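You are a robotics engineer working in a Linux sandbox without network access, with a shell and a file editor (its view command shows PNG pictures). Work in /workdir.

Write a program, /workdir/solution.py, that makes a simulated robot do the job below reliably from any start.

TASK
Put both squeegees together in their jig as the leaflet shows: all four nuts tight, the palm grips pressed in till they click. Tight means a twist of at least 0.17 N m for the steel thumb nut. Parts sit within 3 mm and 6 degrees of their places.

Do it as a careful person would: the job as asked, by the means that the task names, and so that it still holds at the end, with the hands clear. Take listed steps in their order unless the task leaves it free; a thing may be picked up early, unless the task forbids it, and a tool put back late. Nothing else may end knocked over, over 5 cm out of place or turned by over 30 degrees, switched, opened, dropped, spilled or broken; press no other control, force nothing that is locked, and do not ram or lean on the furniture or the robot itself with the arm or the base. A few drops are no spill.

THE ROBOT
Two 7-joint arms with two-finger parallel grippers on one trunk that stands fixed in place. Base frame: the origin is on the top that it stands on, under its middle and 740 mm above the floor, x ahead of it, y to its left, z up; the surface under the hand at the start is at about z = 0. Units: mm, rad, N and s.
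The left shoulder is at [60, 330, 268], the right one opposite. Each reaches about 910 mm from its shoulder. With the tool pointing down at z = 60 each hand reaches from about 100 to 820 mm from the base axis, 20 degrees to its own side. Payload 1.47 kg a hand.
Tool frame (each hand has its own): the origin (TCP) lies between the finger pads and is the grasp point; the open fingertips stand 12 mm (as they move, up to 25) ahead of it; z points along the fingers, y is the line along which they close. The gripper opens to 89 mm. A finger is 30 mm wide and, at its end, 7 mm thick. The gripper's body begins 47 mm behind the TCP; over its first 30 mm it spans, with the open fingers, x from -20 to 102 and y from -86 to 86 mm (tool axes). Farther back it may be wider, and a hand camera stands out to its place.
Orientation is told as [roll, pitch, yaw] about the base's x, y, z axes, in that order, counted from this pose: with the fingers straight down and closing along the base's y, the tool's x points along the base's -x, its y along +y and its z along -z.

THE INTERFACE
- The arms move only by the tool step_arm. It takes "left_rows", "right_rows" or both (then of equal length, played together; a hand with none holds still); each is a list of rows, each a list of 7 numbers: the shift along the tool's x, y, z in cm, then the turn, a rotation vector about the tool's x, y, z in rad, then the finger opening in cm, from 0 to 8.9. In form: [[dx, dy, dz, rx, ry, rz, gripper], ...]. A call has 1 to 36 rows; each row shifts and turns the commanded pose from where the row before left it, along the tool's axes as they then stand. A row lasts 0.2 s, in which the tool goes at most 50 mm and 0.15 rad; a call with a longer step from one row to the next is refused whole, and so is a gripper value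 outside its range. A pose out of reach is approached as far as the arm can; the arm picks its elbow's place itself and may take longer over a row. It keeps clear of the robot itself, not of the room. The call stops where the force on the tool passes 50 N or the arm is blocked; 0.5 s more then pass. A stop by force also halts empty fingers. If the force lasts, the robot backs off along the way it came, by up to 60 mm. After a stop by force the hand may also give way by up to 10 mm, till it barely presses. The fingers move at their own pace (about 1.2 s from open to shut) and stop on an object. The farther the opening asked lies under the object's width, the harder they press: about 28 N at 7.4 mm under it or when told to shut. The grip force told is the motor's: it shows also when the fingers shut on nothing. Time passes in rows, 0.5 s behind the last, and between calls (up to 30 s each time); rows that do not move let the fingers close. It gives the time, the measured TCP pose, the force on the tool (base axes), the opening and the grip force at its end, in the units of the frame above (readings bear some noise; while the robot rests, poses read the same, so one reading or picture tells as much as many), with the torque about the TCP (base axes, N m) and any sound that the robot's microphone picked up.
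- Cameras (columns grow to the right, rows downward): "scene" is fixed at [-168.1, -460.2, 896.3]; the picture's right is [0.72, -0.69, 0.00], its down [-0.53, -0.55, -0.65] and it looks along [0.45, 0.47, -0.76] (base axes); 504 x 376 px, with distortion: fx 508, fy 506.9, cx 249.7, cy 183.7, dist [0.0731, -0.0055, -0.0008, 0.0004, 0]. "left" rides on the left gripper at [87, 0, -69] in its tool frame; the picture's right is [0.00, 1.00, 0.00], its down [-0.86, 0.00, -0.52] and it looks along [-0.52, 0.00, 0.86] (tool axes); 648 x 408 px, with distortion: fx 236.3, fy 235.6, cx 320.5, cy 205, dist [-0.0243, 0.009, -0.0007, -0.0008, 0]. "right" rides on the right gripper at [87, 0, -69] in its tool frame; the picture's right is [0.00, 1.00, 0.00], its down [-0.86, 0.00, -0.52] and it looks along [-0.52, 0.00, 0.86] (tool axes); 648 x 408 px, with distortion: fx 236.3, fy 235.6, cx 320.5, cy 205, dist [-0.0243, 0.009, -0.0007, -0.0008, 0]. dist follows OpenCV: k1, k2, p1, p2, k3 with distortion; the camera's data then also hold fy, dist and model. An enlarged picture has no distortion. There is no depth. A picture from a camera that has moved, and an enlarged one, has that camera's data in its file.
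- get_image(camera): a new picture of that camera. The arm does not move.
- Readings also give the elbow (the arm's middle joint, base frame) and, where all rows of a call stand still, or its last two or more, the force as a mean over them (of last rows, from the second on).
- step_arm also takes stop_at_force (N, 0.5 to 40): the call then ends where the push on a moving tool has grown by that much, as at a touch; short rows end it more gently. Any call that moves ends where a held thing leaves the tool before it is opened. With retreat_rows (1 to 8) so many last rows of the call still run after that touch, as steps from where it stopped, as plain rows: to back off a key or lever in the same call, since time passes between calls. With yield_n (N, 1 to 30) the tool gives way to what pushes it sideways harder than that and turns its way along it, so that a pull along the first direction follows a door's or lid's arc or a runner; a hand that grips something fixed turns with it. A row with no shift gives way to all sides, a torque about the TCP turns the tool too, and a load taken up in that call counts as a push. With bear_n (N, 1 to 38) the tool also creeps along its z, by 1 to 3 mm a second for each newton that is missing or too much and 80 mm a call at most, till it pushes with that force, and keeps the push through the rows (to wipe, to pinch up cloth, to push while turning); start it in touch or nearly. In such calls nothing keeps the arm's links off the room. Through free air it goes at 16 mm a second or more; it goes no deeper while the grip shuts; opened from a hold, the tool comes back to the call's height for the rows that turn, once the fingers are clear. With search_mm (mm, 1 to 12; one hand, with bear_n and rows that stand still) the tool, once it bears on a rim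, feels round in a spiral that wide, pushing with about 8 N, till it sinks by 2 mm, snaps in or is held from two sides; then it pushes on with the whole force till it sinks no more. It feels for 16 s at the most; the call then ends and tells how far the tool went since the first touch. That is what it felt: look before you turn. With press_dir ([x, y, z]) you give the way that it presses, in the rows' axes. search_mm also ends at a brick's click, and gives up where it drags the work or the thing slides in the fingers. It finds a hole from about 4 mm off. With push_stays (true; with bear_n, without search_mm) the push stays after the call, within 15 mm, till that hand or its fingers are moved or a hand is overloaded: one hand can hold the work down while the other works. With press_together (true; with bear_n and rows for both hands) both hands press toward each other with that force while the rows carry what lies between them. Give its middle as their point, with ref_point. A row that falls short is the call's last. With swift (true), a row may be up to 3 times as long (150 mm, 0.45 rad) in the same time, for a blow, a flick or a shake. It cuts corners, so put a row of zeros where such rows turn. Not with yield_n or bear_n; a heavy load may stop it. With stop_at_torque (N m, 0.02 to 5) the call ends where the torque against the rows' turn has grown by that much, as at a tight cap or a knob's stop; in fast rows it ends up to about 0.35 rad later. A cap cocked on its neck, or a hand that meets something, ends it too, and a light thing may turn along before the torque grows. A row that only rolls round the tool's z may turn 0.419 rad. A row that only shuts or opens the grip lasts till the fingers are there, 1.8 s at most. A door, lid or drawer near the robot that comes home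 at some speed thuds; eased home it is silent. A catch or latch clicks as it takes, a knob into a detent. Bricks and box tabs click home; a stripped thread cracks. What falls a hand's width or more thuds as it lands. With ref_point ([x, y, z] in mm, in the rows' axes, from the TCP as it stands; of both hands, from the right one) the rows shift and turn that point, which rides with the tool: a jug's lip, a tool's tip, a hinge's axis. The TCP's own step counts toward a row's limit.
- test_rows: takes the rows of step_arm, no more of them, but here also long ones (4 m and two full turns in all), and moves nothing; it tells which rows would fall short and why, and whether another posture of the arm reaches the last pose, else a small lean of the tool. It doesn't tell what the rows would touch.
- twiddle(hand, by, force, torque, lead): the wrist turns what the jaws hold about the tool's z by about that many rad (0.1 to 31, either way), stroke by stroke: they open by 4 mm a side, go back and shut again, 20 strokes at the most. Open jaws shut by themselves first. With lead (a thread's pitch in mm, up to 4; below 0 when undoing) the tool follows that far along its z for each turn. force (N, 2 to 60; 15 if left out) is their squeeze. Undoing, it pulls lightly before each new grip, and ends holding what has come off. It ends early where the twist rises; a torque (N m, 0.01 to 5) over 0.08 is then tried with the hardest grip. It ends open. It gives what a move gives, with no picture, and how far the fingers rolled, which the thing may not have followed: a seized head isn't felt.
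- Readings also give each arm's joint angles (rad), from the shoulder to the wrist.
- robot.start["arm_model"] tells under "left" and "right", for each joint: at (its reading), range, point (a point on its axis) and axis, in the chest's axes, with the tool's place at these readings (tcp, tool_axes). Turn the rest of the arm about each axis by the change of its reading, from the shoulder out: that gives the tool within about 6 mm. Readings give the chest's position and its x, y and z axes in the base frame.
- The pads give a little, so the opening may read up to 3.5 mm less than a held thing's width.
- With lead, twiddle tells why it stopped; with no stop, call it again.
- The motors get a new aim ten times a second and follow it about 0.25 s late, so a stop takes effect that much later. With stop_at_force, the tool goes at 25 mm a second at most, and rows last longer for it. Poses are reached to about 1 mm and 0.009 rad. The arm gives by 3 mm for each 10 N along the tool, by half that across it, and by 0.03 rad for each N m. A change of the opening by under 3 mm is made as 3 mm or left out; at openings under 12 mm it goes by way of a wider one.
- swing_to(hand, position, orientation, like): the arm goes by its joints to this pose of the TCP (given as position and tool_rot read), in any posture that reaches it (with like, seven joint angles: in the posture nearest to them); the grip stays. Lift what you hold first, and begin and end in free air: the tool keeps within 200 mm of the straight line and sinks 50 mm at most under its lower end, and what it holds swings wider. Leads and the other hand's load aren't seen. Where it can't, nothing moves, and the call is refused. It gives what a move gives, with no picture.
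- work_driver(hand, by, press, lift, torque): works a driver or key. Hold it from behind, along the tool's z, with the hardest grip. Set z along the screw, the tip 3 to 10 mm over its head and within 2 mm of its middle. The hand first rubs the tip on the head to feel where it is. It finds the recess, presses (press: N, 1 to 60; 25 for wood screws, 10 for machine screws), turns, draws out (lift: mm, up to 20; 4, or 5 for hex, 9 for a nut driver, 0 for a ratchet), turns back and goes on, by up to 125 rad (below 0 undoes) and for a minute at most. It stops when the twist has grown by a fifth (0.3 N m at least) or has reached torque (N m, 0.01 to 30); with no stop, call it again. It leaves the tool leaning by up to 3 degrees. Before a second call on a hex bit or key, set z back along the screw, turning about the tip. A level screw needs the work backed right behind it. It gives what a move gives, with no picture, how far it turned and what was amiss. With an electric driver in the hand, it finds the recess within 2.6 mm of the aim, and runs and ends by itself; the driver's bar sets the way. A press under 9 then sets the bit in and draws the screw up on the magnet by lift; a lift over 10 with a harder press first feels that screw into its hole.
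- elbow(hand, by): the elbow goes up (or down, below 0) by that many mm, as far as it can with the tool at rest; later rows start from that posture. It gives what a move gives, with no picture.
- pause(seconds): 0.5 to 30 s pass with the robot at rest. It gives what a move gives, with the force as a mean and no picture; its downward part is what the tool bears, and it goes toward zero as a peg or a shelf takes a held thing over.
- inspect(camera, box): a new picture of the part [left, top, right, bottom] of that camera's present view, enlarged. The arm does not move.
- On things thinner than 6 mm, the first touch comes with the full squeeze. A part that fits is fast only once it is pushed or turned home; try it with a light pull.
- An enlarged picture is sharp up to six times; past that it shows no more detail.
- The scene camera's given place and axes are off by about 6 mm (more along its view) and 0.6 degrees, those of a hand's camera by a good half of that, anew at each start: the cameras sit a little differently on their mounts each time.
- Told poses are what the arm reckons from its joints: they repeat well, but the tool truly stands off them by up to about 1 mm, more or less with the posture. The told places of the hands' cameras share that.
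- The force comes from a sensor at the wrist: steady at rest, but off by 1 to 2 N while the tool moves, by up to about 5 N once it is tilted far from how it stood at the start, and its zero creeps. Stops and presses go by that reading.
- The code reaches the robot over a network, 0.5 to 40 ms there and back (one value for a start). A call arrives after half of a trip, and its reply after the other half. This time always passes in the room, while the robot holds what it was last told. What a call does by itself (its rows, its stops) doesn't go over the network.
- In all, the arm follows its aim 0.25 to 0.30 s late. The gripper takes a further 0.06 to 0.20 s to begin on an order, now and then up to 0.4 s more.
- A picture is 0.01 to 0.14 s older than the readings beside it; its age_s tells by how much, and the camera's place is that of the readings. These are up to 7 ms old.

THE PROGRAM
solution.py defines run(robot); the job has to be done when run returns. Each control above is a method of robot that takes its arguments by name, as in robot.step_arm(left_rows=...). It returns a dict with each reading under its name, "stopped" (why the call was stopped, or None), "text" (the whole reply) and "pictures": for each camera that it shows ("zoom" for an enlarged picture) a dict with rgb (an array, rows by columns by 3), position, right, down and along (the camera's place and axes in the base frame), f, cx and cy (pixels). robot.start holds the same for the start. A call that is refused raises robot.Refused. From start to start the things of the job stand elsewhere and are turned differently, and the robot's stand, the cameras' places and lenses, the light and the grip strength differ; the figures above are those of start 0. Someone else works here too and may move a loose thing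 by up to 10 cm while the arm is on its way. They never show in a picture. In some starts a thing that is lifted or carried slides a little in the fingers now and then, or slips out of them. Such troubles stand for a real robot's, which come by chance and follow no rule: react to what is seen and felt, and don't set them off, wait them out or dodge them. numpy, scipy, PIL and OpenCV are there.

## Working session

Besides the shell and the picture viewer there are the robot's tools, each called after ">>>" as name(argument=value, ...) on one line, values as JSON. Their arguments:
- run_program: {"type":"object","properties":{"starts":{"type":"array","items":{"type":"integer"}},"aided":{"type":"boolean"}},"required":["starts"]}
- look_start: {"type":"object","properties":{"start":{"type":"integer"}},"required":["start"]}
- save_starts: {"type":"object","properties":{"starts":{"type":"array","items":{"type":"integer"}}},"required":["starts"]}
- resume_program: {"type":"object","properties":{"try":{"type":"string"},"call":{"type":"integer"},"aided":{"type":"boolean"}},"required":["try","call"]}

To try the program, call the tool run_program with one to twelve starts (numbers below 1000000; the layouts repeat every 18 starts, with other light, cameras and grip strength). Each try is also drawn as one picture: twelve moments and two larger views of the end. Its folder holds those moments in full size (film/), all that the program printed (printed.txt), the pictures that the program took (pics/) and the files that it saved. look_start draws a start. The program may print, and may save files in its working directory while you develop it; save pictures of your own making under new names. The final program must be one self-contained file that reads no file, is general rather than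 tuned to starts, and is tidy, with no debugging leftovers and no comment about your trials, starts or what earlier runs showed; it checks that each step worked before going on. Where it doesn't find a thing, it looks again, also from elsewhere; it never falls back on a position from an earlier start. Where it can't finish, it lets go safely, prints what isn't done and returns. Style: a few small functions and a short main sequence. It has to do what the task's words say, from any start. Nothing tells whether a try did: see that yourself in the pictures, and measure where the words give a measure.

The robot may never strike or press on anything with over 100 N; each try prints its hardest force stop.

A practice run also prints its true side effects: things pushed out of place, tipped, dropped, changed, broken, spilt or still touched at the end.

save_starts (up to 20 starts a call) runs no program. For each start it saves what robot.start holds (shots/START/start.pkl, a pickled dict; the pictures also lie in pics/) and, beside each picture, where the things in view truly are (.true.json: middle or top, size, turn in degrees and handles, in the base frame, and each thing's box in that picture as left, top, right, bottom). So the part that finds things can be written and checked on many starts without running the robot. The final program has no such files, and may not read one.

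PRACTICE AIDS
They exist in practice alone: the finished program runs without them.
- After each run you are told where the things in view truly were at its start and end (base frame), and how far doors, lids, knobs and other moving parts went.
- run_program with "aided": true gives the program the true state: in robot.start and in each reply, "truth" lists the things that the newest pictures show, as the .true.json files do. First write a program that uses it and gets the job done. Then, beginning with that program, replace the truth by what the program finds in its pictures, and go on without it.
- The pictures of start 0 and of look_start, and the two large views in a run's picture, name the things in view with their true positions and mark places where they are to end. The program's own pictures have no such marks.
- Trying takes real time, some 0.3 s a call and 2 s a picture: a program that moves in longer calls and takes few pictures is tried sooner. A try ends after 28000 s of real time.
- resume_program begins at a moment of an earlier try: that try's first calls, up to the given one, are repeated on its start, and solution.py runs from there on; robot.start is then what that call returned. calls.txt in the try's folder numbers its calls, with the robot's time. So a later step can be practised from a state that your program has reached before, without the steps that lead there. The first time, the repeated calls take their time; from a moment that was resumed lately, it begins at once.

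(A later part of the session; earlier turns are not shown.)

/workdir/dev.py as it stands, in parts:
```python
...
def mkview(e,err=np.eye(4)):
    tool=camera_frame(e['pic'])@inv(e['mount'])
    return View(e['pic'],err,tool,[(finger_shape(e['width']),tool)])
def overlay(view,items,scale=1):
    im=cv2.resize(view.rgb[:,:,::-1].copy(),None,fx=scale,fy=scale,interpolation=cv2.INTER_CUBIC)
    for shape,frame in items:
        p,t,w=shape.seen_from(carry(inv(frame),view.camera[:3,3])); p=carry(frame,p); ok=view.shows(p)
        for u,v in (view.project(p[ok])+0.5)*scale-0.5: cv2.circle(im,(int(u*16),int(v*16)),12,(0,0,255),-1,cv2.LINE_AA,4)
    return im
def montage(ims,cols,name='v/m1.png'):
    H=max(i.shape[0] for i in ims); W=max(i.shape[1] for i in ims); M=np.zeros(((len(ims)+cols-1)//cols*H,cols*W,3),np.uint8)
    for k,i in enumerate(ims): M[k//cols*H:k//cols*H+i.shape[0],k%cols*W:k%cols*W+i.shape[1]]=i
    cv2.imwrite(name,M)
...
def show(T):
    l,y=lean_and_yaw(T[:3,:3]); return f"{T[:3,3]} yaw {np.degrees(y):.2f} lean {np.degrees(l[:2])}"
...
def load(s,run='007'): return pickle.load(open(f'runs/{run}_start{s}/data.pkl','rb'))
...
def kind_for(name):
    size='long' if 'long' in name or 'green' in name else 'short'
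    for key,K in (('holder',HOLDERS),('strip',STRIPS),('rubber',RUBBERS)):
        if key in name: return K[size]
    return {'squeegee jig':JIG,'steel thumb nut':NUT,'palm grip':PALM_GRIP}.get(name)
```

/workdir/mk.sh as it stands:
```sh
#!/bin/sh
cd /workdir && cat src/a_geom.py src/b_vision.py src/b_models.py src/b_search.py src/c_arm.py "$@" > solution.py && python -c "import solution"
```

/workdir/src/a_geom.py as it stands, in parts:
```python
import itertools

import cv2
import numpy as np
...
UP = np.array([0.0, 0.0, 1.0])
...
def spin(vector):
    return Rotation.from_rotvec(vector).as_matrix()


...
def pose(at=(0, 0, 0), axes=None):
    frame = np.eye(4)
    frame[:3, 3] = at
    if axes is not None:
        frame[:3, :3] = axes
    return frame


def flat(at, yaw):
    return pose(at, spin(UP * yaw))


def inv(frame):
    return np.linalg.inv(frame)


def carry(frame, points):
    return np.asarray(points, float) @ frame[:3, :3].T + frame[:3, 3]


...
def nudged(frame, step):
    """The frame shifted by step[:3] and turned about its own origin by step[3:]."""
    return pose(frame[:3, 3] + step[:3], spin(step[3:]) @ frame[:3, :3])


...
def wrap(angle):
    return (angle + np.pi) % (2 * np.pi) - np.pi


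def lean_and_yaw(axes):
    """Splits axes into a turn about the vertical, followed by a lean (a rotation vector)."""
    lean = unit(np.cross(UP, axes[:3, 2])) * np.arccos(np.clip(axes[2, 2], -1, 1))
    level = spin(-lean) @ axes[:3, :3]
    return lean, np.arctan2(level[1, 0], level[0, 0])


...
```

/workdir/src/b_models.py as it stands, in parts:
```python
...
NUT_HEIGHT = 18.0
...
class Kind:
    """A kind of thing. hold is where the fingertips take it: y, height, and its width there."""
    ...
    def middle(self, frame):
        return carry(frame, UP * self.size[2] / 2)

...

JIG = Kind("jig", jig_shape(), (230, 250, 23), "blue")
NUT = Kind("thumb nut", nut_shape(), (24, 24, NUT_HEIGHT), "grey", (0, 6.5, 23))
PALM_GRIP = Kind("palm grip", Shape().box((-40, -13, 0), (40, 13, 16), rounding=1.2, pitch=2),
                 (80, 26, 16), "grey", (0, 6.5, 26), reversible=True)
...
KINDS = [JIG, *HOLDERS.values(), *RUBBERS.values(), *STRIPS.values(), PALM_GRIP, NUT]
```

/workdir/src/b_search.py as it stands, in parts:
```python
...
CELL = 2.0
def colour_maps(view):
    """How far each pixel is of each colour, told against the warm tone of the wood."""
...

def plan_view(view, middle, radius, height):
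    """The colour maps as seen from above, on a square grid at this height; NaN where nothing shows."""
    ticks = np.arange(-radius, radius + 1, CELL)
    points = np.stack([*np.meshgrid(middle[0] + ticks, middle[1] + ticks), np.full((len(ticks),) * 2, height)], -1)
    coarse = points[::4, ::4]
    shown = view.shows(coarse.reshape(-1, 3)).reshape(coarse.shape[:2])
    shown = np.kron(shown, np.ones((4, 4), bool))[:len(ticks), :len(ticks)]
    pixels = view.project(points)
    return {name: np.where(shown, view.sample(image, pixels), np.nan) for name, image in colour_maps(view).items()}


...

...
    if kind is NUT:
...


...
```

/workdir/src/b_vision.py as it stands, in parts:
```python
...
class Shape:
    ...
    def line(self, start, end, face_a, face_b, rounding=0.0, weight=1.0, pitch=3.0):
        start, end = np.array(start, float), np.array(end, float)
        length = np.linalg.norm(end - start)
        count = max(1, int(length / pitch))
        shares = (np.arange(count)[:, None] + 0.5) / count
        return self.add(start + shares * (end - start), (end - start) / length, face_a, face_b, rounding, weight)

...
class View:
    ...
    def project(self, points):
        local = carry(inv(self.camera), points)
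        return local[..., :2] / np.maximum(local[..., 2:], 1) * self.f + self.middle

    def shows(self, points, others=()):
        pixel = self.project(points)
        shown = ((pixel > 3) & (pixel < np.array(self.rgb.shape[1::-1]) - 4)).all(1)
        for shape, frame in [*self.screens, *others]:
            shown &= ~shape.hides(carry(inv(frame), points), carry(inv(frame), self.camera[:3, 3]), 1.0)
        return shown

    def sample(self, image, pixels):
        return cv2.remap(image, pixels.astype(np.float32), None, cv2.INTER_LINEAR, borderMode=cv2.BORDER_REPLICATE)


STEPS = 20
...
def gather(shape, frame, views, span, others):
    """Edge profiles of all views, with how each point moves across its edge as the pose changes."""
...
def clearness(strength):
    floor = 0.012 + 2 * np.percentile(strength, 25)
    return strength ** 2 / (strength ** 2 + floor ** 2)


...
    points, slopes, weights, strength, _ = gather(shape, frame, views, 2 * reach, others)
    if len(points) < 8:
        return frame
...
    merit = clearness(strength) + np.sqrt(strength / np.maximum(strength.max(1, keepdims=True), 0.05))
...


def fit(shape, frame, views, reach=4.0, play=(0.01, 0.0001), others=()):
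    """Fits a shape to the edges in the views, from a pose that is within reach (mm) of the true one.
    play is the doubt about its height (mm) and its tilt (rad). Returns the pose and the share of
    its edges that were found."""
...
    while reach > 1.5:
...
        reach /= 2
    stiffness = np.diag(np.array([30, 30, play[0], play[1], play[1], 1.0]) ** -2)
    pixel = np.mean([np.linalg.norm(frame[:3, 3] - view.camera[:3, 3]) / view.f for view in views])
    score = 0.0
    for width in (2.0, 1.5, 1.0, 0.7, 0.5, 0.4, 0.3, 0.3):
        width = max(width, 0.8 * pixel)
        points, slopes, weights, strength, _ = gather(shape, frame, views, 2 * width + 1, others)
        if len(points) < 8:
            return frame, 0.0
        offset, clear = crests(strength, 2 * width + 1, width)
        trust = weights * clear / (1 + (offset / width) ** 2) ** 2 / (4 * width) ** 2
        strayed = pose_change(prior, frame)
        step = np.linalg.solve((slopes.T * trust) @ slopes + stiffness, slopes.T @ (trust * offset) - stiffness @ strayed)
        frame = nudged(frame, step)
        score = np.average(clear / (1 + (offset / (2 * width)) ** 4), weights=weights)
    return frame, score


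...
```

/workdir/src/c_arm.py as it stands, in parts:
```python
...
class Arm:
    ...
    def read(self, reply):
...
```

View /workdir/v/m1.png

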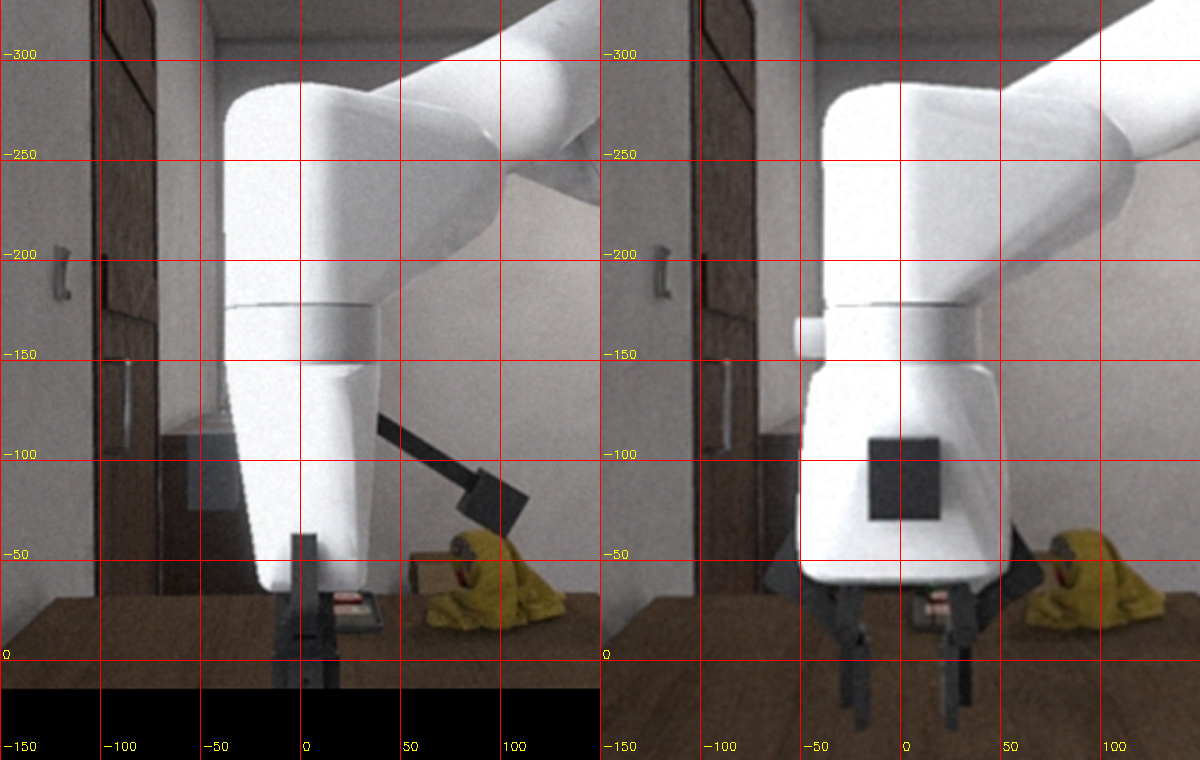

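```bash
cd /workdir
python - <<'E'
s=open('src/b_vision.py').read()
a=s.index("def slide("); b=s.index("    stiffness = np.diag(np.array([30, 30, play[0]")
s=s[:a]+'''def slide(shape, frame, views, reach, limits, others):
    """The best of a grid of small moves that shift no edge by more than reach (mm).
    limits gives the largest move for three of the six freedoms, by their index."""
    points, slopes, weights, strength, _ = gather(shape, frame, views, 2 * reach, others)
    if len(points) < 8:
        return frame
    free = list(limits)
    spans = np.minimum(list(limits.values()), reach / (np.abs(slopes[:, free]).max(0) + 1e-9))
    grid = np.array(list(itertools.product(np.linspace(-1, 1, 13), repeat=3)))
    index = np.clip(np.rint(slopes[:, free] * spans @ grid.T / (2 * reach) * STEPS) + STEPS, 0, 2 * STEPS).astype(int)
    merit = clearness(strength) + np.sqrt(strength / np.maximum(strength.max(1, keepdims=True), 0.05))
    step = np.zeros(6)
    step[free] = spans * grid[(weights @ np.take_along_axis(merit, index, 1) * (1 - 0.005 * (grid ** 2).sum(1))).argmax()]
    return nudged(frame, step)


def fit(shape, frame, views, reach=4.0, play=(0.01, 0.0001), others=()):
    """Fits a shape to the edges in the views, from a pose that is within reach (mm) of the true one.
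    play is the doubt about its height (mm) and its tilt (rad). Returns the pose and the share of
    its edges that were found."""
    prior, rise, tilt = frame, 2 * play[0], 2 * play[1]
    searches = [{0: reach, 1: reach, 5: 0.4}, {0: reach, 1: reach, 2: rise}, {2: rise, 3: tilt, 4: tilt}]
    while reach > 1.5:
        for limits in searches[:1 + (rise > 3) + (tilt > 0.1)]:
            frame = slide(shape, frame, views, reach, limits, others)
        reach /= 2
'''+s[b:]
open('src/b_vision.py','w').write(s)
s=open('src/b_search.py').read()
s+='''

def postures(kind, rough):
    """The ways in which a thing that shows at this rough pose may lie."""
    if kind is NUT:
        turns = [np.eye(3), spin([np.pi, 0, 0])] + [spin(UP * k * np.pi / 4) @ spin([np.pi / 2, 0, 0]) for k in range(8)]
        return [pose(NUT.middle(rough), axes) @ pose(-UP * NUT_HEIGHT / 2) for axes in turns]
    if kind is PALM_GRIP:
        return [rough @ pose(axes=spin([0, tilt, 0])) for tilt in (0, -0.2, 0.2)]
    return [rough] if kind.reversible else [rough, rough @ flat([0, 0, 0], np.pi)]


def identify(kind, rough, views, others=()):
    """The exact pose of a thing near this rough one, and how well it fits the views."""
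    tries = [fit(kind.shape, guess, views, 7, (7, 0.1), others) for guess in postures(kind, rough)]
    tries = [fit(kind.shape, frame, views, 2, (4, 0.1), others) for frame, _ in sorted(tries, key=lambda t: -t[1])[:3]]
    return max(tries, key=lambda t: t[1])
'''
open('src/b_search.py','w').write(s)
E
cat > ti.py <<'E'
from dev import *
import time,sys
errs=pickle.load(open('errs007.pkl','rb')); rng=np.random.default_rng(int(sys.argv[1]))
for s in errs:
    D=load(s); groups={}
    for e in D['data']:
        if e['tag'].startswith('close'): groups.setdefault((e['tag'],tuple(e['thing']['centre'])),[]).append(e)
    for es in groups.values():
        t=es[0]['thing']; K=kind_for(t['name']); vs=[mkview(e,errs[s][e['side']]) for e in es]
        c=np.array(t['centre'])+np.r_[rng.uniform(-4,4,2),0]; rough=flat([*c[:2],0 if K is JIG else 7],np.radians(t['yaw']+rng.uniform(-3,3))+np.pi*rng.integers(2))
        t0=time.time(); f,sc=identify(K,rough,vs); dt=time.time()-t0
        d=K.middle(f)-t['centre']; tilt=np.degrees(np.arccos(f[2,2])); dy=np.degrees(wrap(lean_and_yaw(f)[1]-np.radians(t['yaw'])))
        if K.reversible: dy=(dy+90)%180-90
        if K is NUT: dy=np.degrees(np.arctan2(f[1,2],f[0,2])) if tilt>45 else 0
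        wrong=[]
        for W in KINDS[1:]:
            if W is not K and W.colour==K.colour and W.size[0]<=K.size[0]+70 and len(sys.argv)>2:
                r=rough@pose([(K.size[0]-W.size[0])/2,0,0]); wrong.append(f"{W.name[:7]} {identify(W,r,vs)[1]:.2f}")
        print(s,f"{K.name[:14]:14} n{len(vs)} sc {sc:.2f} d {np.round(d,1)} yaw {dy:.1f} tilt {tilt:.1f}/{t['tilt']} {dt:.1f}s",*wrong)
E
python ti.py 0
```

```text
2 long holder    n2 sc 0.76 d [-0.5  0.2 -0.5] yaw 0.3 tilt 4.6/5 1.6s
2 long clamp str n2 sc 0.73 d [-0.8  0.  -0.4] yaw 0.0 tilt 1.9/0 0.4s
2 palm grip      n2 sc 0.86 d [-0.8 -0.1  0.5] yaw -0.4 tilt 0.3/0 0.6s
2 thumb nut      n2 sc 0.88 d [-1.8  0.4  0.3] yaw 0.0 tilt 2.1/0 1.7s
2 thumb nut      n2 sc 0.85 d [-1.2 -0.   0.9] yaw 178.1 tilt 89.4/90 1.7s
2 jig            n2 sc 0.67 d [-0.7  0.  -1.6] yaw -0.0 tilt 0.3/0 1.5s
2 short holder   n2 sc 0.73 d [-1.   0.7 -0.5] yaw 0.5 tilt 0.4/0 1.5s
2 short clamp st n2 sc 0.80 d [-0.8  0.3  0.2] yaw -0.1 tilt 2.0/0 0.3s
2 thumb nut      n2 sc 0.93 d [-0.9  0.3 -0. ] yaw 0.0 tilt 0.8/0 1.5s
2 thumb nut      n2 sc 0.87 d [-0.5  1.2 -0.5] yaw -90.0 tilt 91.1/90 1.5s
2 palm grip      n2 sc 0.91 d [-0.8  0.2  0.2] yaw -0.0 tilt 0.3/0 0.6s
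8 long holder    n2 sc 0.72 d [ 0.9  0.7 -0.1] yaw 0.2 tilt 0.5/0 1.7s
8 long clamp str n2 sc 0.72 d [0.8 0.5 0.2] yaw 0.2 tilt 2.5/0 0.4s
8 palm grip      n2 sc 0.93 d [1.  0.6 0.3] yaw -0.3 tilt 0.3/0 0.6s
8 thumb nut      n2 sc 0.81 d [0.5 1.  0.5] yaw 169.8 tilt 86.9/90 1.6s
8 thumb nut      n2 sc 0.89 d [-0.   1.2  0.3] yaw 0.0 tilt 1.2/0 1.8s
8 jig            n2 sc 0.67 d [-0.1  0.5 -1.8] yaw 0.6 tilt 0.4/0 1.8s
8 short holder   n2 sc 0.74 d [ 0.1  0.5 -0. ] yaw 0.1 tilt 0.3/0 1.4s
8 short clamp st n2 sc 0.82 d [ 0.4  0.6 -0.5] yaw -0.0 tilt 2.9/0 0.3s
8 thumb nut      n2 sc 0.93 d [0.5 0.6 1. ] yaw 0.0 tilt 0.7/0 1.8s
8 thumb nut      n2 sc 0.90 d [ 0.7  1.  -0.4] yaw 0.0 tilt 1.3/0 1.9s
8 palm grip      n2 sc 0.90 d [0.5 0.5 0.3] yaw 0.1 tilt 0.3/0 0.6s
12 jig            n2 sc 0.61 d [ 1.4 -0.9 -1. ] yaw 0.3 tilt 0.2/0 1.3s
12 long holder    n2 sc 0.72 d [ 1.8 -0.6  0.3] yaw 0.1 tilt 4.4/4 1.7s
12 long clamp str n2 sc 0.71 d [ 0.6 -0.8 -0.2] yaw 0.3 tilt 2.4/0 0.4s
12 short clamp st n2 sc 0.79 d [ 0.9 -0.5  0.4] yaw 0.3 tilt 2.0/0 0.3s
12 thumb nut      n2 sc 0.89 d [ 1.1 -1.1 -0.5] yaw 0.0 tilt 0.8/0 1.6s
12 thumb nut      n2 sc 0.89 d [ 0.5 -1.3 -0. ] yaw 0.0 tilt 0.9/0 1.7s
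12 palm grip      n2 sc 0.84 d [ 1.4 -0.9 -0.1] yaw 0.1 tilt 2.2/0 0.6s
12 palm grip      n2 sc 0.82 d [ 0.7 -0.8  0.7] yaw 0.3 tilt 0.7/0 0.5s
12 short holder   n2 sc 0.72 d [ 0.5  0.1 -0.5] yaw 0.2 tilt 0.4/0 1.3s
12 thumb nut      n2 sc 0.91 d [ 0.7  0.2 -0.1] yaw 0.0 tilt 1.0/0 1.6s
12 thumb nut      n2 sc 0.89 d [ 1.5 -0.4  0.2] yaw 0.0 tilt 0.5/0 1.6s
13 long holder    n2 sc 0.80 d [ 0.2 -0.6 -0. ] yaw 0.3 tilt 0.4/0 1.5s
13 long clamp str n2 sc 0.73 d [-0.   0.6  0.6] yaw -0.0 tilt 4.4/0 0.4s
13 thumb nut      n2 sc 0.53 d [-1.1 -0.5  2.7] yaw 61.1 tilt 91.1/0 1.7s
13 thumb nut      n2 sc 0.88 d [0.2 0.7 2.1] yaw 0.0 tilt 1.1/0 1.6s
13 palm grip      n2 sc 0.87 d [-0.1  0.2  0.5] yaw -0.5 tilt 1.0/0 0.6s
13 jig            n2 sc 0.67 d [ 0.6 -1.5 -0.4] yaw 0.1 tilt 0.2/0 1.5s
13 short holder   n2 sc 0.79 d [-1.  -0.9  0.2] yaw 0.0 tilt 0.2/0 1.3s
13 short clamp st n2 sc 0.77 d [-0.7 -0.7  0.1] yaw -0.0 tilt 0.5/0 0.3s
13 thumb nut      n2 sc 0.88 d [-0.9 -0.5 -0.1] yaw 0.0 tilt 1.4/0 1.6s
13 thumb nut      n2 sc 0.86 d [-1.7 -0.3 -1. ] yaw 0.0 tilt 1.1/0 1.7s
13 palm grip      n2 sc 0.93 d [-0.5 -1.1  0.5] yaw -0.2 tilt 1.4/0 0.5s
15 long holder    n2 sc 0.74 d [-0.4 -1.1  0.2] yaw 0.0 tilt 0.7/0 1.5s
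15 long clamp str n2 sc 0.75 d [-0.3 -1.1  0.3] yaw 0.1 tilt 4.7/0 0.4s
15 thumb nut      n2 sc 0.89 d [-0.  -1.5  0.4] yaw 0.0 tilt 0.7/0 1.8s
15 thumb nut      n2 sc 0.88 d [-0.3 -1.6  0.8] yaw 0.0 tilt 0.6/0 1.7s
15 palm grip      n2 sc 0.73 d [-0.3 -1.4  0. ] yaw -1.4 tilt 9.6/19 0.5s
15 jig            n2 sc 0.64 d [ 0.2 -0.5 -1.4] yaw -0.2 tilt 0.2/0 1.5s
15 short holder   n2 sc 0.74 d [ 0.2 -0.8 -0. ] yaw 0.2 tilt 0.3/0 1.5s
15 short clamp st n2 sc 0.78 d [-0.2 -0.5 -0.1] yaw -0.2 tilt 2.7/0 0.3s
15 palm grip      n2 sc 0.88 d [-0.1 -1.   0.1] yaw -0.1 tilt 0.2/0 0.6s
15 thumb nut      n2 sc 0.88 d [-0.5 -0.7 -0. ] yaw 0.0 tilt 1.4/0 1.6s
15 thumb nut      n2 sc 0.86 d [-0.7 -0.5  0.8] yaw 178.7 tilt 90.3/90 1.6s
17 long holder    n2 sc 0.78 d [ 0.7 -0.2  0.4] yaw 0.3 tilt 5.7/6 1.7s
17 long clamp str n2 sc 0.80 d [ 0.8 -0.2  0.7] yaw 0.0 tilt 5.3/0 0.4s
17 thumb nut      n2 sc 0.91 d [ 0.8 -0.1  0.3] yaw 0.0 tilt 1.0/0 1.6s
17 thumb nut      n2 sc 0.90 d [ 0.6 -0.1  0.2] yaw 0.0 tilt 0.8/0 1.8s
17 palm grip      n2 sc 0.84 d [ 0.4 -0.6 -0. ] yaw 0.3 tilt 3.4/0 0.6s
17 jig            n2 sc 0.70 d [ 0.9  0.1 -0.9] yaw 0.5 tilt 0.6/0 2.4s
17 short holder   n2 sc 0.80 d [ 1.5 -0.6  0.3] yaw 0.1 tilt 0.2/0 1.4s
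17 short clamp st n2 sc 0.82 d [ 1.1 -0.4  0.2] yaw 0.3 tilt 4.0/0 0.3s
17 thumb nut      n2 sc 0.93 d [ 0.7 -0.8 -0.2] yaw 0.0 tilt 1.0/0 1.6s
17 palm grip      n2 sc 0.91 d [ 1.2 -0.6  0.2] yaw 0.3 tilt 0.3/0 0.5s
17 thumb nut      n2 sc 0.85 d [-0.1 -0.6 -1.2] yaw 0.0 tilt 0.6/0 1.6s
```

```bash
cd /workdir && sed -i 's/return \[rough @ pose(axes=spin(\[0, tilt, 0\])) for tilt in (0, -0.2, 0.2)\]/tilts = (0, 0, 0), (0, -0.2, 0), (0, 0.2, 0), (-0.35, 0, 0), (0.35, 0, 0)\n        return [rough @ pose(UP * 8, spin(tilt)) @ pose(-UP * 8) for tilt in tilts]/' src/b_search.py && python - <<'E'
from dev import *
errs=pickle.load(open('errs007.pkl','rb')); ims=[]
for s,c in((13,(137,387)),(15,(156,106)),(17,(314,275))):
    es=[e for e in load(s)['data'] if e['tag'].startswith('close') and tuple(e['thing']['centre'][:2])==c]
    t=es[0]['thing']; K=kind_for(t['name']); vs=[mkview(e,errs[s][e['side']]) for e in es]
    f,sc=identify(K,flat([c[0]+2,c[1]-2,7],np.radians(t['yaw'])),vs); print(show(f),sc)
    ims+=[overlay(v,[(K.shape,f)]) for v in vs]
montage(ims,2)
E
```

```text
[126.09 369.35  15.16] yaw 150.03 lean [-78.28  44.98] 0.5573083024880712
[158.14 104.63   7.72] yaw -106.42 lean [  0.43 -19.17] 0.8991526022698308
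[314.41 274.8   15.68] yaw -89.96 lean [-0.12  5.26] 0.8001377185990252
```

View /workdir/v/m1.png

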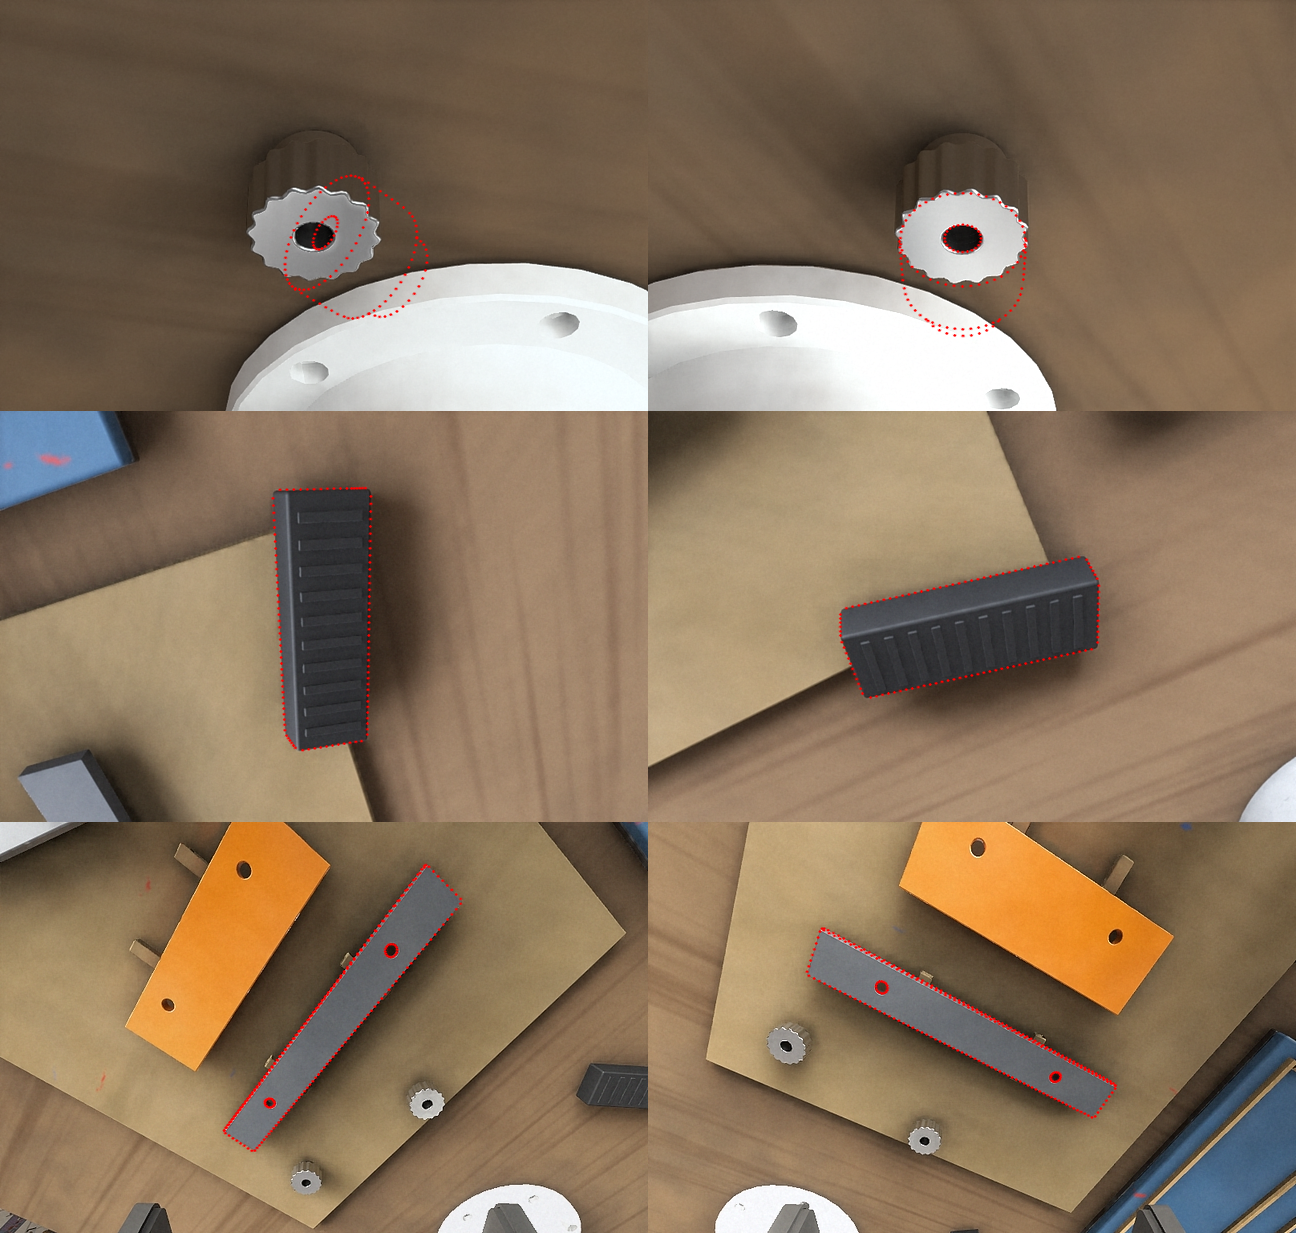

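```bash
cd /workdir && cat ts.py && python - <<'E'
from dev import *
errs=pickle.load(open('errs007.pkl','rb')); ims=[]
for s in (2,12,17):
    D=load(s); t=[t for t in D['truth'] if t['name']=='leaflet'][0]
    for e in [e for e in D['data'] if e['tag']=='survey']:
        v=mkview(e,errs[s][e['side']]); c=v.camera
        if c[2,2]>-0.95: continue
        m=plan_view(v,(450,0),700,0.0); im=np.nan_to_num(np.stack([m['blue']+m['grey'],m['green']+m['grey'],m['orange']+m['grey']],-1),nan=0.3).clip(0,1)
        im=(im*255).astype(np.uint8).copy(); x,y=t['centre'][:2]
        cv2.line(im,(int((x-96+250)/2),int((y-210+700)/2)),(int((x-96+250)/2),int((y+210+700)/2)),(0,0,255),1)
        ims.append(cv2.resize(im[:,100:600],None,fx=.6,fy=.6,interpolation=cv2.INTER_AREA))
montage(ims,4)
E
```

```text
from dev import *
import time
for s in (2,8,12,13,15,17):
    D=load(s); found=[]; t0=time.time()
    for e in D['data']:
        if e['tag']!='survey': continue
        v=mkview(e); c=v.camera; ray=c[:3,:3]@[*((np.array([324,200])-v.middle)/v.f),1]; mid=c[:3,3]-ray*c[2,3]/ray[2]
        found+=search(v,KINDS,mid,400)
    print('start',s,round(time.time()-t0,1),'s'); used=set(); out=[]
    for t in D['truth']:
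        k=kind_for(t['name'])
        if k is None: continue
        m=[(i,f) for i,f in enumerate(found) if f[1] is k and np.hypot(*(f[2][:2,3]-t['centre'][:2]))<22]
        used|={i for i,f in m}; m=max((f for i,f in m),key=lambda f:f[0],default=None)
        out.append(f"{k.name[:9]} "+('MISSED' if m is None else f"{m[0]:.2f}/{np.hypot(*(m[2][:2,3]-t['centre'][:2])):.0f}mm"+('' if k is NUT else f"/{abs(np.degrees(wrap(2*(lean_and_yaw(m[2][:3,:3])[1]-np.radians(t['yaw'])))/2)):.0f}d")))
    print('  ','; '.join(out))
    print('   false:','; '.join(f"{f[1].name[:9]} {f[0]:.2f} {f[2][:2,3].round().astype(int)}" for f in sorted((f for i,f in enumerate(found) if i not in used),key=lambda f:-f[0])[:10]))
```

View /workdir/v/m1.png

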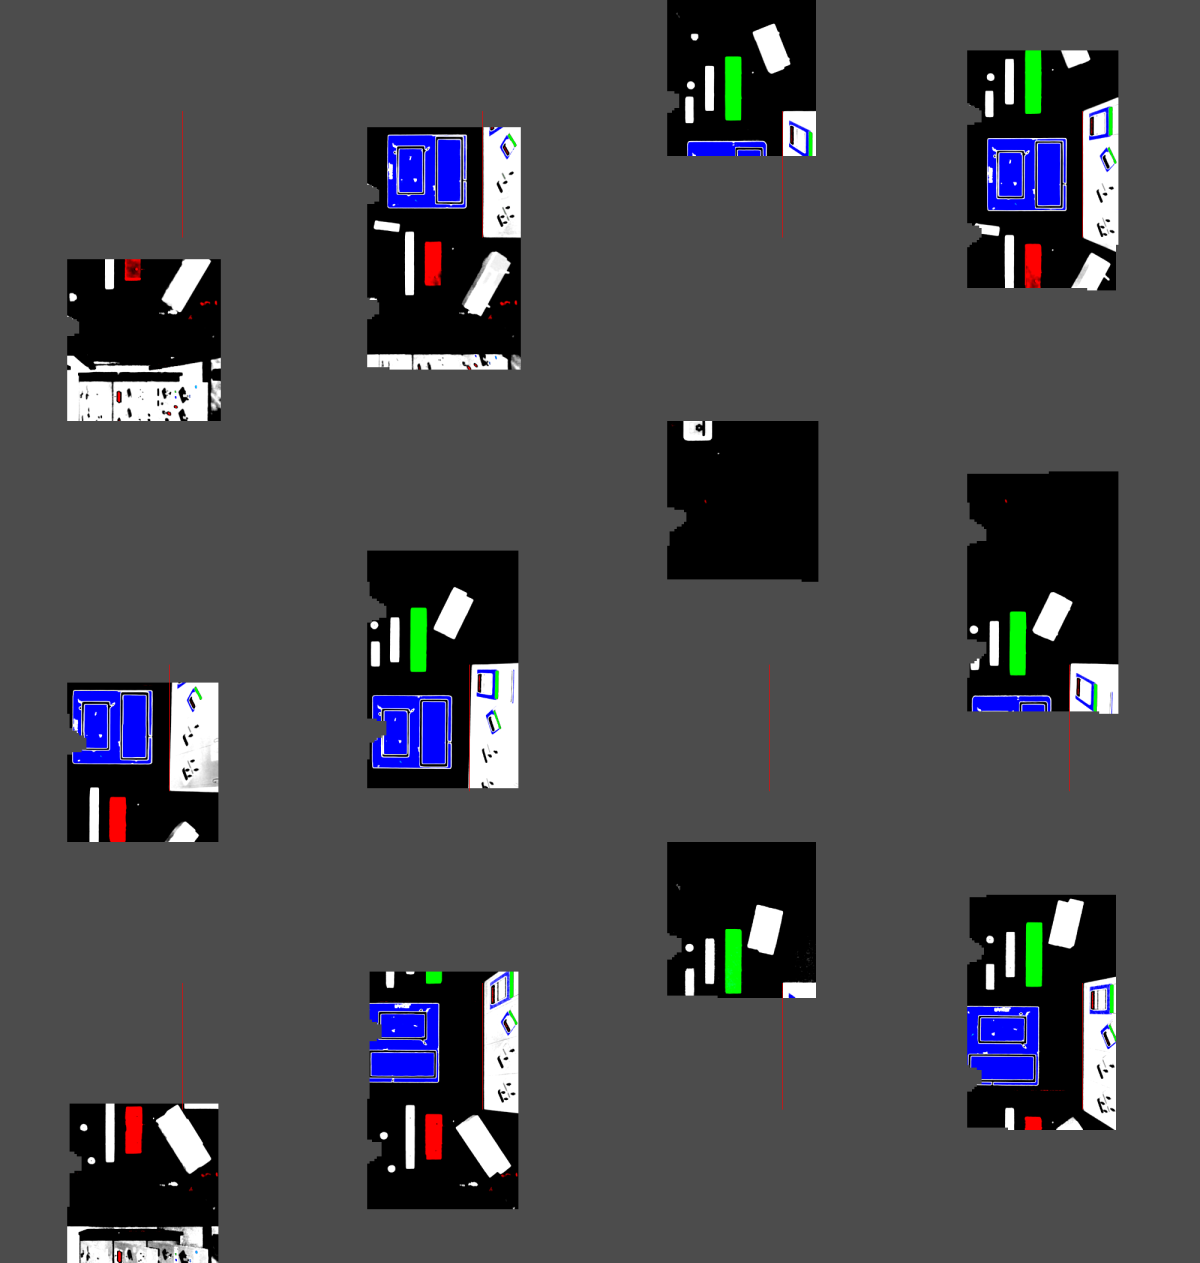

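```bash
cd /workdir && python - <<'E'
s=open('src/b_search.py').read()
a=s.index("def plan_view("); b=s.index("def postures(")
s=s[:a]+'''def plan_view(views, middle, radius, height):
    """The colour maps as seen from above, on a square grid at this height, averaged over the views."""
    ticks = np.arange(-radius, radius + 1, CELL)
    points = np.stack([*np.meshgrid(middle[0] + ticks, middle[1] + ticks), np.full((len(ticks),) * 2, height)], -1)
    coarse = points[::4, ::4]
    count = np.full(points.shape[:2], 0.01, np.float32)
    sums = defaultdict(lambda: np.full_like(count, 0.0035))
    for view in views:
        shown = view.shows(coarse.reshape(-1, 3)).reshape(coarse.shape[:2])
        shown = np.kron(shown, np.ones((4, 4), bool))[:len(ticks), :len(ticks)]
        pixels = view.project(points)
        count += shown
        for name, image in colour_maps(view).items():
            sums[name] += shown * view.sample(image, pixels)
    return {name: image / count for name, image in sums.items()}


def outline_match(image, length, width, open_back):
    """For each cell: how well a filled rectangle that lies along the rows there stands out."""
    def mean(dx, dy, size_x, size_y):
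        blurred = cv2.blur(image, (int(size_x / CELL) | 1, int(size_y / CELL) | 1))
        return np.roll(blurred, (-round(dy / CELL), -round(dx / CELL)), (0, 1))
    ends = [mean(s * (length / 2 - 5), 0, 6, width - 6) for s in (-1, 1)]
    inside = (mean(0, 0, length - 4, width - 4) + np.minimum(*ends)) / 2
    around = [mean(s * (length / 2 + 8), 0, 8, width) for s in (-1, 1)]
    around += [mean(0, s * (width / 2 + 8), length, 8) for s in ((-1,) if open_back else (-1, 1))]
    return inside - 0.6 * np.mean(around, 0) - 0.4 * np.max(around, 0)


def search(views, kinds, middle, radius, height=20.0):
    """Things of these kinds that seem to lie around middle, the likeliest first."""
    maps = plan_view(views, middle, radius, height)
    found = []
    for kind in kinds:
        image = maps[kind.colour]
        length, width = (20, 20) if kind is NUT else kind.size[:2]
        centre, size = (len(image) - 1) / 2, image.shape
        best, yaws = np.zeros(size, np.float32), np.zeros(size)
        for degrees in np.arange(*((-130, -50) if kind is LEAFLET else (0, 180)), 900 / length):
            turn = cv2.getRotationMatrix2D((centre, centre), degrees, 1)
            match = outline_match(cv2.warpAffine(image, turn, size), length, width, kind is LEAFLET)
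            match = cv2.warpAffine(match, turn, size, flags=cv2.WARP_INVERSE_MAP | cv2.INTER_LINEAR)
            yaws[match > best] = np.radians(degrees)
            best = np.maximum(best, match)
        while best.max() > 0.35:
            row, column = np.unravel_index(best.argmax(), size)
            at = [middle[0] + (column - centre) * CELL, middle[1] + (row - centre) * CELL, height - 0.7 * kind.size[2]]
            found.append(Thing(kind, flat(at, yaws[row, column]), float(best.max())))
            cv2.circle(best, (int(column), int(row)), int(max(width, length / 2) / CELL), 0, -1)
    return sorted(found, key=lambda thing: -thing.score)


'''+s[b:]
open('src/b_search.py','w').write(s)
s=open('src/a_geom.py').read()
s=s.replace("import itertools\n","import itertools\nfrom collections import defaultdict\n")
open('src/a_geom.py','w').write(s)
s=open('src/b_models.py').read()
s=s.replace('''JIG = Kind(''','''class Thing:
    """Where a thing of some kind lies, or seems to lie."""

    def __init__(self, kind, frame, score=1.0):
        self.kind, self.frame, self.score = kind, frame, score

    def middle(self):
        return self.kind.middle(self.frame)

    def corners(self, margin=0.0):
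        return self.kind.corners(self.frame, margin)

    def covers(self, other, margin=4.0):
        """Whether the other's middle lies within this one's outline."""
        return (np.abs(carry(inv(self.frame), other.middle())[:2]) < self.kind.size[:2] / 2 + margin).all()


LEAFLET = Kind("leaflet's foot", None, (420, 30, 0), "grey")
JIG = Kind(''')
open('src/b_models.py','w').write(s)
E
cat > ts.py <<'E'
from dev import *
import time
errs=pickle.load(open('errs007.pkl','rb'))
for s in (2,8,12,13,15,17):
    D=load(s); t0=time.time(); vs=[mkview(e,errs[s][e['side']]) for e in D['data'] if e['tag']=='survey']
    found=search(vs,KINDS,(300,0),900); leaf=search(vs,[LEAFLET],(300,0),900,0)
    print('start',s,round(time.time()-t0,1),'s'); used=set(); out=[]
    for t in D['truth']:
        k=kind_for(t['name'])
        if t['name']=='leaflet': print('   leaf',t['centre'],t['yaw'],[(round(l.score,2),show(l.frame)[:36]) for l in leaf[:2]])
        if k is None: continue
        m=[f for f in found if f.kind is k and np.hypot(*(f.frame[:2,3]-t['centre'][:2]))<22]
        used|=set(m); m=m[0] if m else None
        out.append(f"{k.name[:9]} "+('MISSED' if m is None else f"{m.score:.2f}/{np.hypot(*(m.frame[:2,3]-t['centre'][:2])):.0f}mm"+('' if k is NUT else f"/{abs(np.degrees(wrap(2*(lean_and_yaw(m.frame)[1]-np.radians(t['yaw'])))/2)):.0f}d")))
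    print('  ','; '.join(out))
    print('   false:','; '.join(f"{f.kind.name[:9]} {f.score:.2f} {f.frame[:2,3].round().astype(int)}{'c' if any(u.covers(f) for u in used) else ''}" for f in [f for f in found if f not in used][:14]))
E
python ts.py
```

```text
start 2 13.1 s
   leaf [655.0, -120.0, 133.0] -90.0 [(0.73, '[ 574. -120.    0.] yaw -89.29 lean '), (0.47, '[ 92. 670.   0.] yaw -61.43 lean [0.')]
   jig 0.75/2mm/0d; long hold 0.75/6mm/4d; green rub 0.99/1mm/0d; long clam 0.98/2mm/0d; short hol 0.91/3mm/3d; orange ru 0.83/1mm/0d; short cla 0.99/2mm/0d; palm grip 0.92/1mm/3d; thumb nut 0.89/1mm; thumb nut 0.98/0mm; palm grip 0.98/1mm/0d; thumb nut 0.95/1mm; thumb nut 0.88/1mm
   false: short cla 0.74 [ 250 -370]c; thumb nut 0.66 [426 530]; thumb nut 0.65 [ 252 -128]c; thumb nut 0.59 [388 532]; thumb nut 0.57 [510 532]; thumb nut 0.56 [344 530]; short cla 0.56 [264  68]c; thumb nut 0.56 [ 558 -252]; thumb nut 0.55 [ 558 -274]; thumb nut 0.55 [ 250 -376]c; thumb nut 0.55 [ 250 -314]c; thumb nut 0.55 [484 534]; thumb nut 0.53 [ 312 -354]c; thumb nut 0.52 [ 312 -476]c
start 8 11.5 s
   leaf [605.0, -70.0, 133.0] -90.0 [(0.69, '[526. -70.   0.] yaw -89.29 lean [0.'), (0.45, '[196. 720.   0.] yaw -59.29 lean [0.')]
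   jig 0.69/4mm/1d; long hold 0.88/2mm/0d; green rub 0.98/1mm/0d; long clam 0.97/2mm/0d; short hol 0.88/2mm/0d; orange ru 0.91/1mm/0d; short cla 0.98/1mm/0d; palm grip 0.91/2mm/2d; thumb nut 0.93/0mm; thumb nut 0.94/5mm; palm grip 0.96/2mm/0d; thumb nut 0.84/3mm; thumb nut 0.94/4mm
   false: short cla 0.63 [ 204 -318]c; thumb nut 0.61 [378 -78]c; thumb nut 0.59 [ 512 -232]; thumb nut 0.59 [228 558]; thumb nut 0.58 [ 512 -204]; thumb nut 0.58 [486 558]; thumb nut 0.57 [452 558]; thumb nut 0.53 [256 558]; thumb nut 0.52 [ 376 -104]c; thumb nut 0.52 [264 134]c; thumb nut 0.52 [266 316]c; thumb nut 0.52 [ 264 -302]c; palm grip 0.52 [110 212]; short cla 0.51 [352 552]
start 12 12.7 s
   leaf [610.0, 323.0, 133.0] -89.0 [(0.91, '[532. 320.   0.] yaw -89.29 lean [0.'), (0.48, '[260. 726.   0.] yaw -89.29 lean [0.')]
   jig 0.66/12mm/90d; long hold 0.86/1mm/0d; green rub 0.99/3mm/0d; long clam 0.99/1mm/0d; short hol 0.88/3mm/0d; orange ru 0.99/1mm/0d; short cla 0.95/1mm/0d; thumb nut 0.97/4mm; thumb nut 0.97/6mm; palm grip 0.62/9mm/10d; thumb nut 0.97/2mm; thumb nut 0.97/4mm; palm grip 0.97/3mm/0d
   false: long clam 0.72 [ 310 -734]; thumb nut 0.67 [ 242 -824]; thumb nut 0.67 [ 312 -822]; thumb nut 0.65 [204 322]c; palm grip 0.58 [  66 -754]; thumb nut 0.57 [ 310 -644]; palm grip 0.57 [ 524 -872]; thumb nut 0.56 [518 164]; thumb nut 0.55 [  62 -720]; palm grip 0.54 [ 276 -646]; thumb nut 0.53 [ 312 -800]; thumb nut 0.53 [518 186]; thumb nut 0.52 [204 108]c; thumb nut 0.52 [  60 -766]
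start 13 13.5 s
   leaf [659.0, -29.0, 133.0] -90.0 [(0.69, '[576. -30.   0.] yaw -89.29 lean [0.'), (0.47, '[568. 642.   0.] yaw -102.14 lean [0')]
   jig 0.79/2mm/0d; long hold 0.74/3mm/4d; green rub 0.94/1mm/0d; long clam 0.95/1mm/0d; short hol 0.82/4mm/3d; orange ru 0.91/1mm/0d; short cla 0.95/2mm/0d; thumb nut 0.91/1mm; thumb nut 0.95/1mm; palm grip 0.83/1mm/3d; thumb nut 0.88/2mm; thumb nut 0.97/1mm; palm grip 0.84/2mm/0d
   false: thumb nut 0.66 [252 -28]c; thumb nut 0.63 [522 590]; thumb nut 0.56 [ 562 -160]; thumb nut 0.56 [336 894]; thumb nut 0.56 [ 562 -188]; thumb nut 0.53 [-46 890]; thumb nut 0.53 [314 368]c; thumb nut 0.53 [ 312 -378]c; thumb nut 0.53 [ -48 -766]; thumb nut 0.53 [ 250 -214]c; thumb nut 0.53 [ 248 -278]c; thumb nut 0.53 [-50 394]; thumb nut 0.52 [220 182]c; thumb nut 0.52 [ 312 -254]c
start 15 11.5 s
   leaf [608.0, -58.0, 133.0] -89.0 [(0.6, '[526. -62.   0.] yaw -89.29 lean [0.'), (0.43, '[ 90. 712.   0.] yaw -50.71 lean [0.')]
   jig 0.80/0mm/0d; long hold 0.86/2mm/0d; green rub 0.98/1mm/0d; long clam 0.98/1mm/0d; short hol 0.78/1mm/0d; orange ru 0.95/1mm/0d; short cla 0.96/1mm/0d; thumb nut 0.90/3mm; thumb nut 0.64/4mm; palm grip 0.87/2mm/4d; palm grip 0.87/2mm/0d; thumb nut 0.90/2mm; thumb nut 0.83/2mm
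   false: thumb nut 0.67 [202 -78]c; thumb nut 0.67 [654 550]; thumb nut 0.60 [230 560]; thumb nut 0.57 [ 514 -206]; thumb nut 0.57 [656 622]; thumb nut 0.55 [ 514 -228]; short cla 0.54 [ 202 -316]c; thumb nut 0.54 [258 560]; thumb nut 0.52 [656 786]; thumb nut 0.52 [-34 322]; thumb nut 0.52 [264 316]c; thumb nut 0.52 [442 560]; thumb nut 0.51 [656 730]; thumb nut 0.51 [656 760]
start 17 13.9 s
   leaf [655.0, -20.0, 133.0] -90.0 [(0.69, '[576. -22.   0.] yaw -89.29 lean [0.'), (0.5, '[314. 382.   0.] yaw -89.29 lean [0.')]
   jig 0.79/1mm/0d; long hold 0.71/3mm/1d; green rub 0.98/1mm/0d; long clam 0.98/1mm/0d; short hol 0.77/1mm/0d; orange ru 0.92/1mm/0d; short cla 0.97/1mm/0d; thumb nut 0.93/1mm; thumb nut 0.91/2mm; palm grip 0.54/8mm/0d; thumb nut 0.90/2mm; palm grip 0.87/1mm/0d; thumb nut 0.95/1mm
   false: thumb nut 0.73 [650 592]; thumb nut 0.66 [ -48 -888]; thumb nut 0.64 [ 300 -144]c; thumb nut 0.61 [340 894]; thumb nut 0.56 [ 560 -164]; thumb nut 0.54 [316 366]c; thumb nut 0.54 [ 560 -186]; thumb nut 0.54 [ -48 -758]; thumb nut 0.53 [-48 382]; thumb nut 0.53 [-46 888]; thumb nut 0.53 [314 184]c; thumb nut 0.53 [ 252 -214]c; thumb nut 0.52 [ 316 -378]c; thumb nut 0.52 [ 314 -254]c
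```

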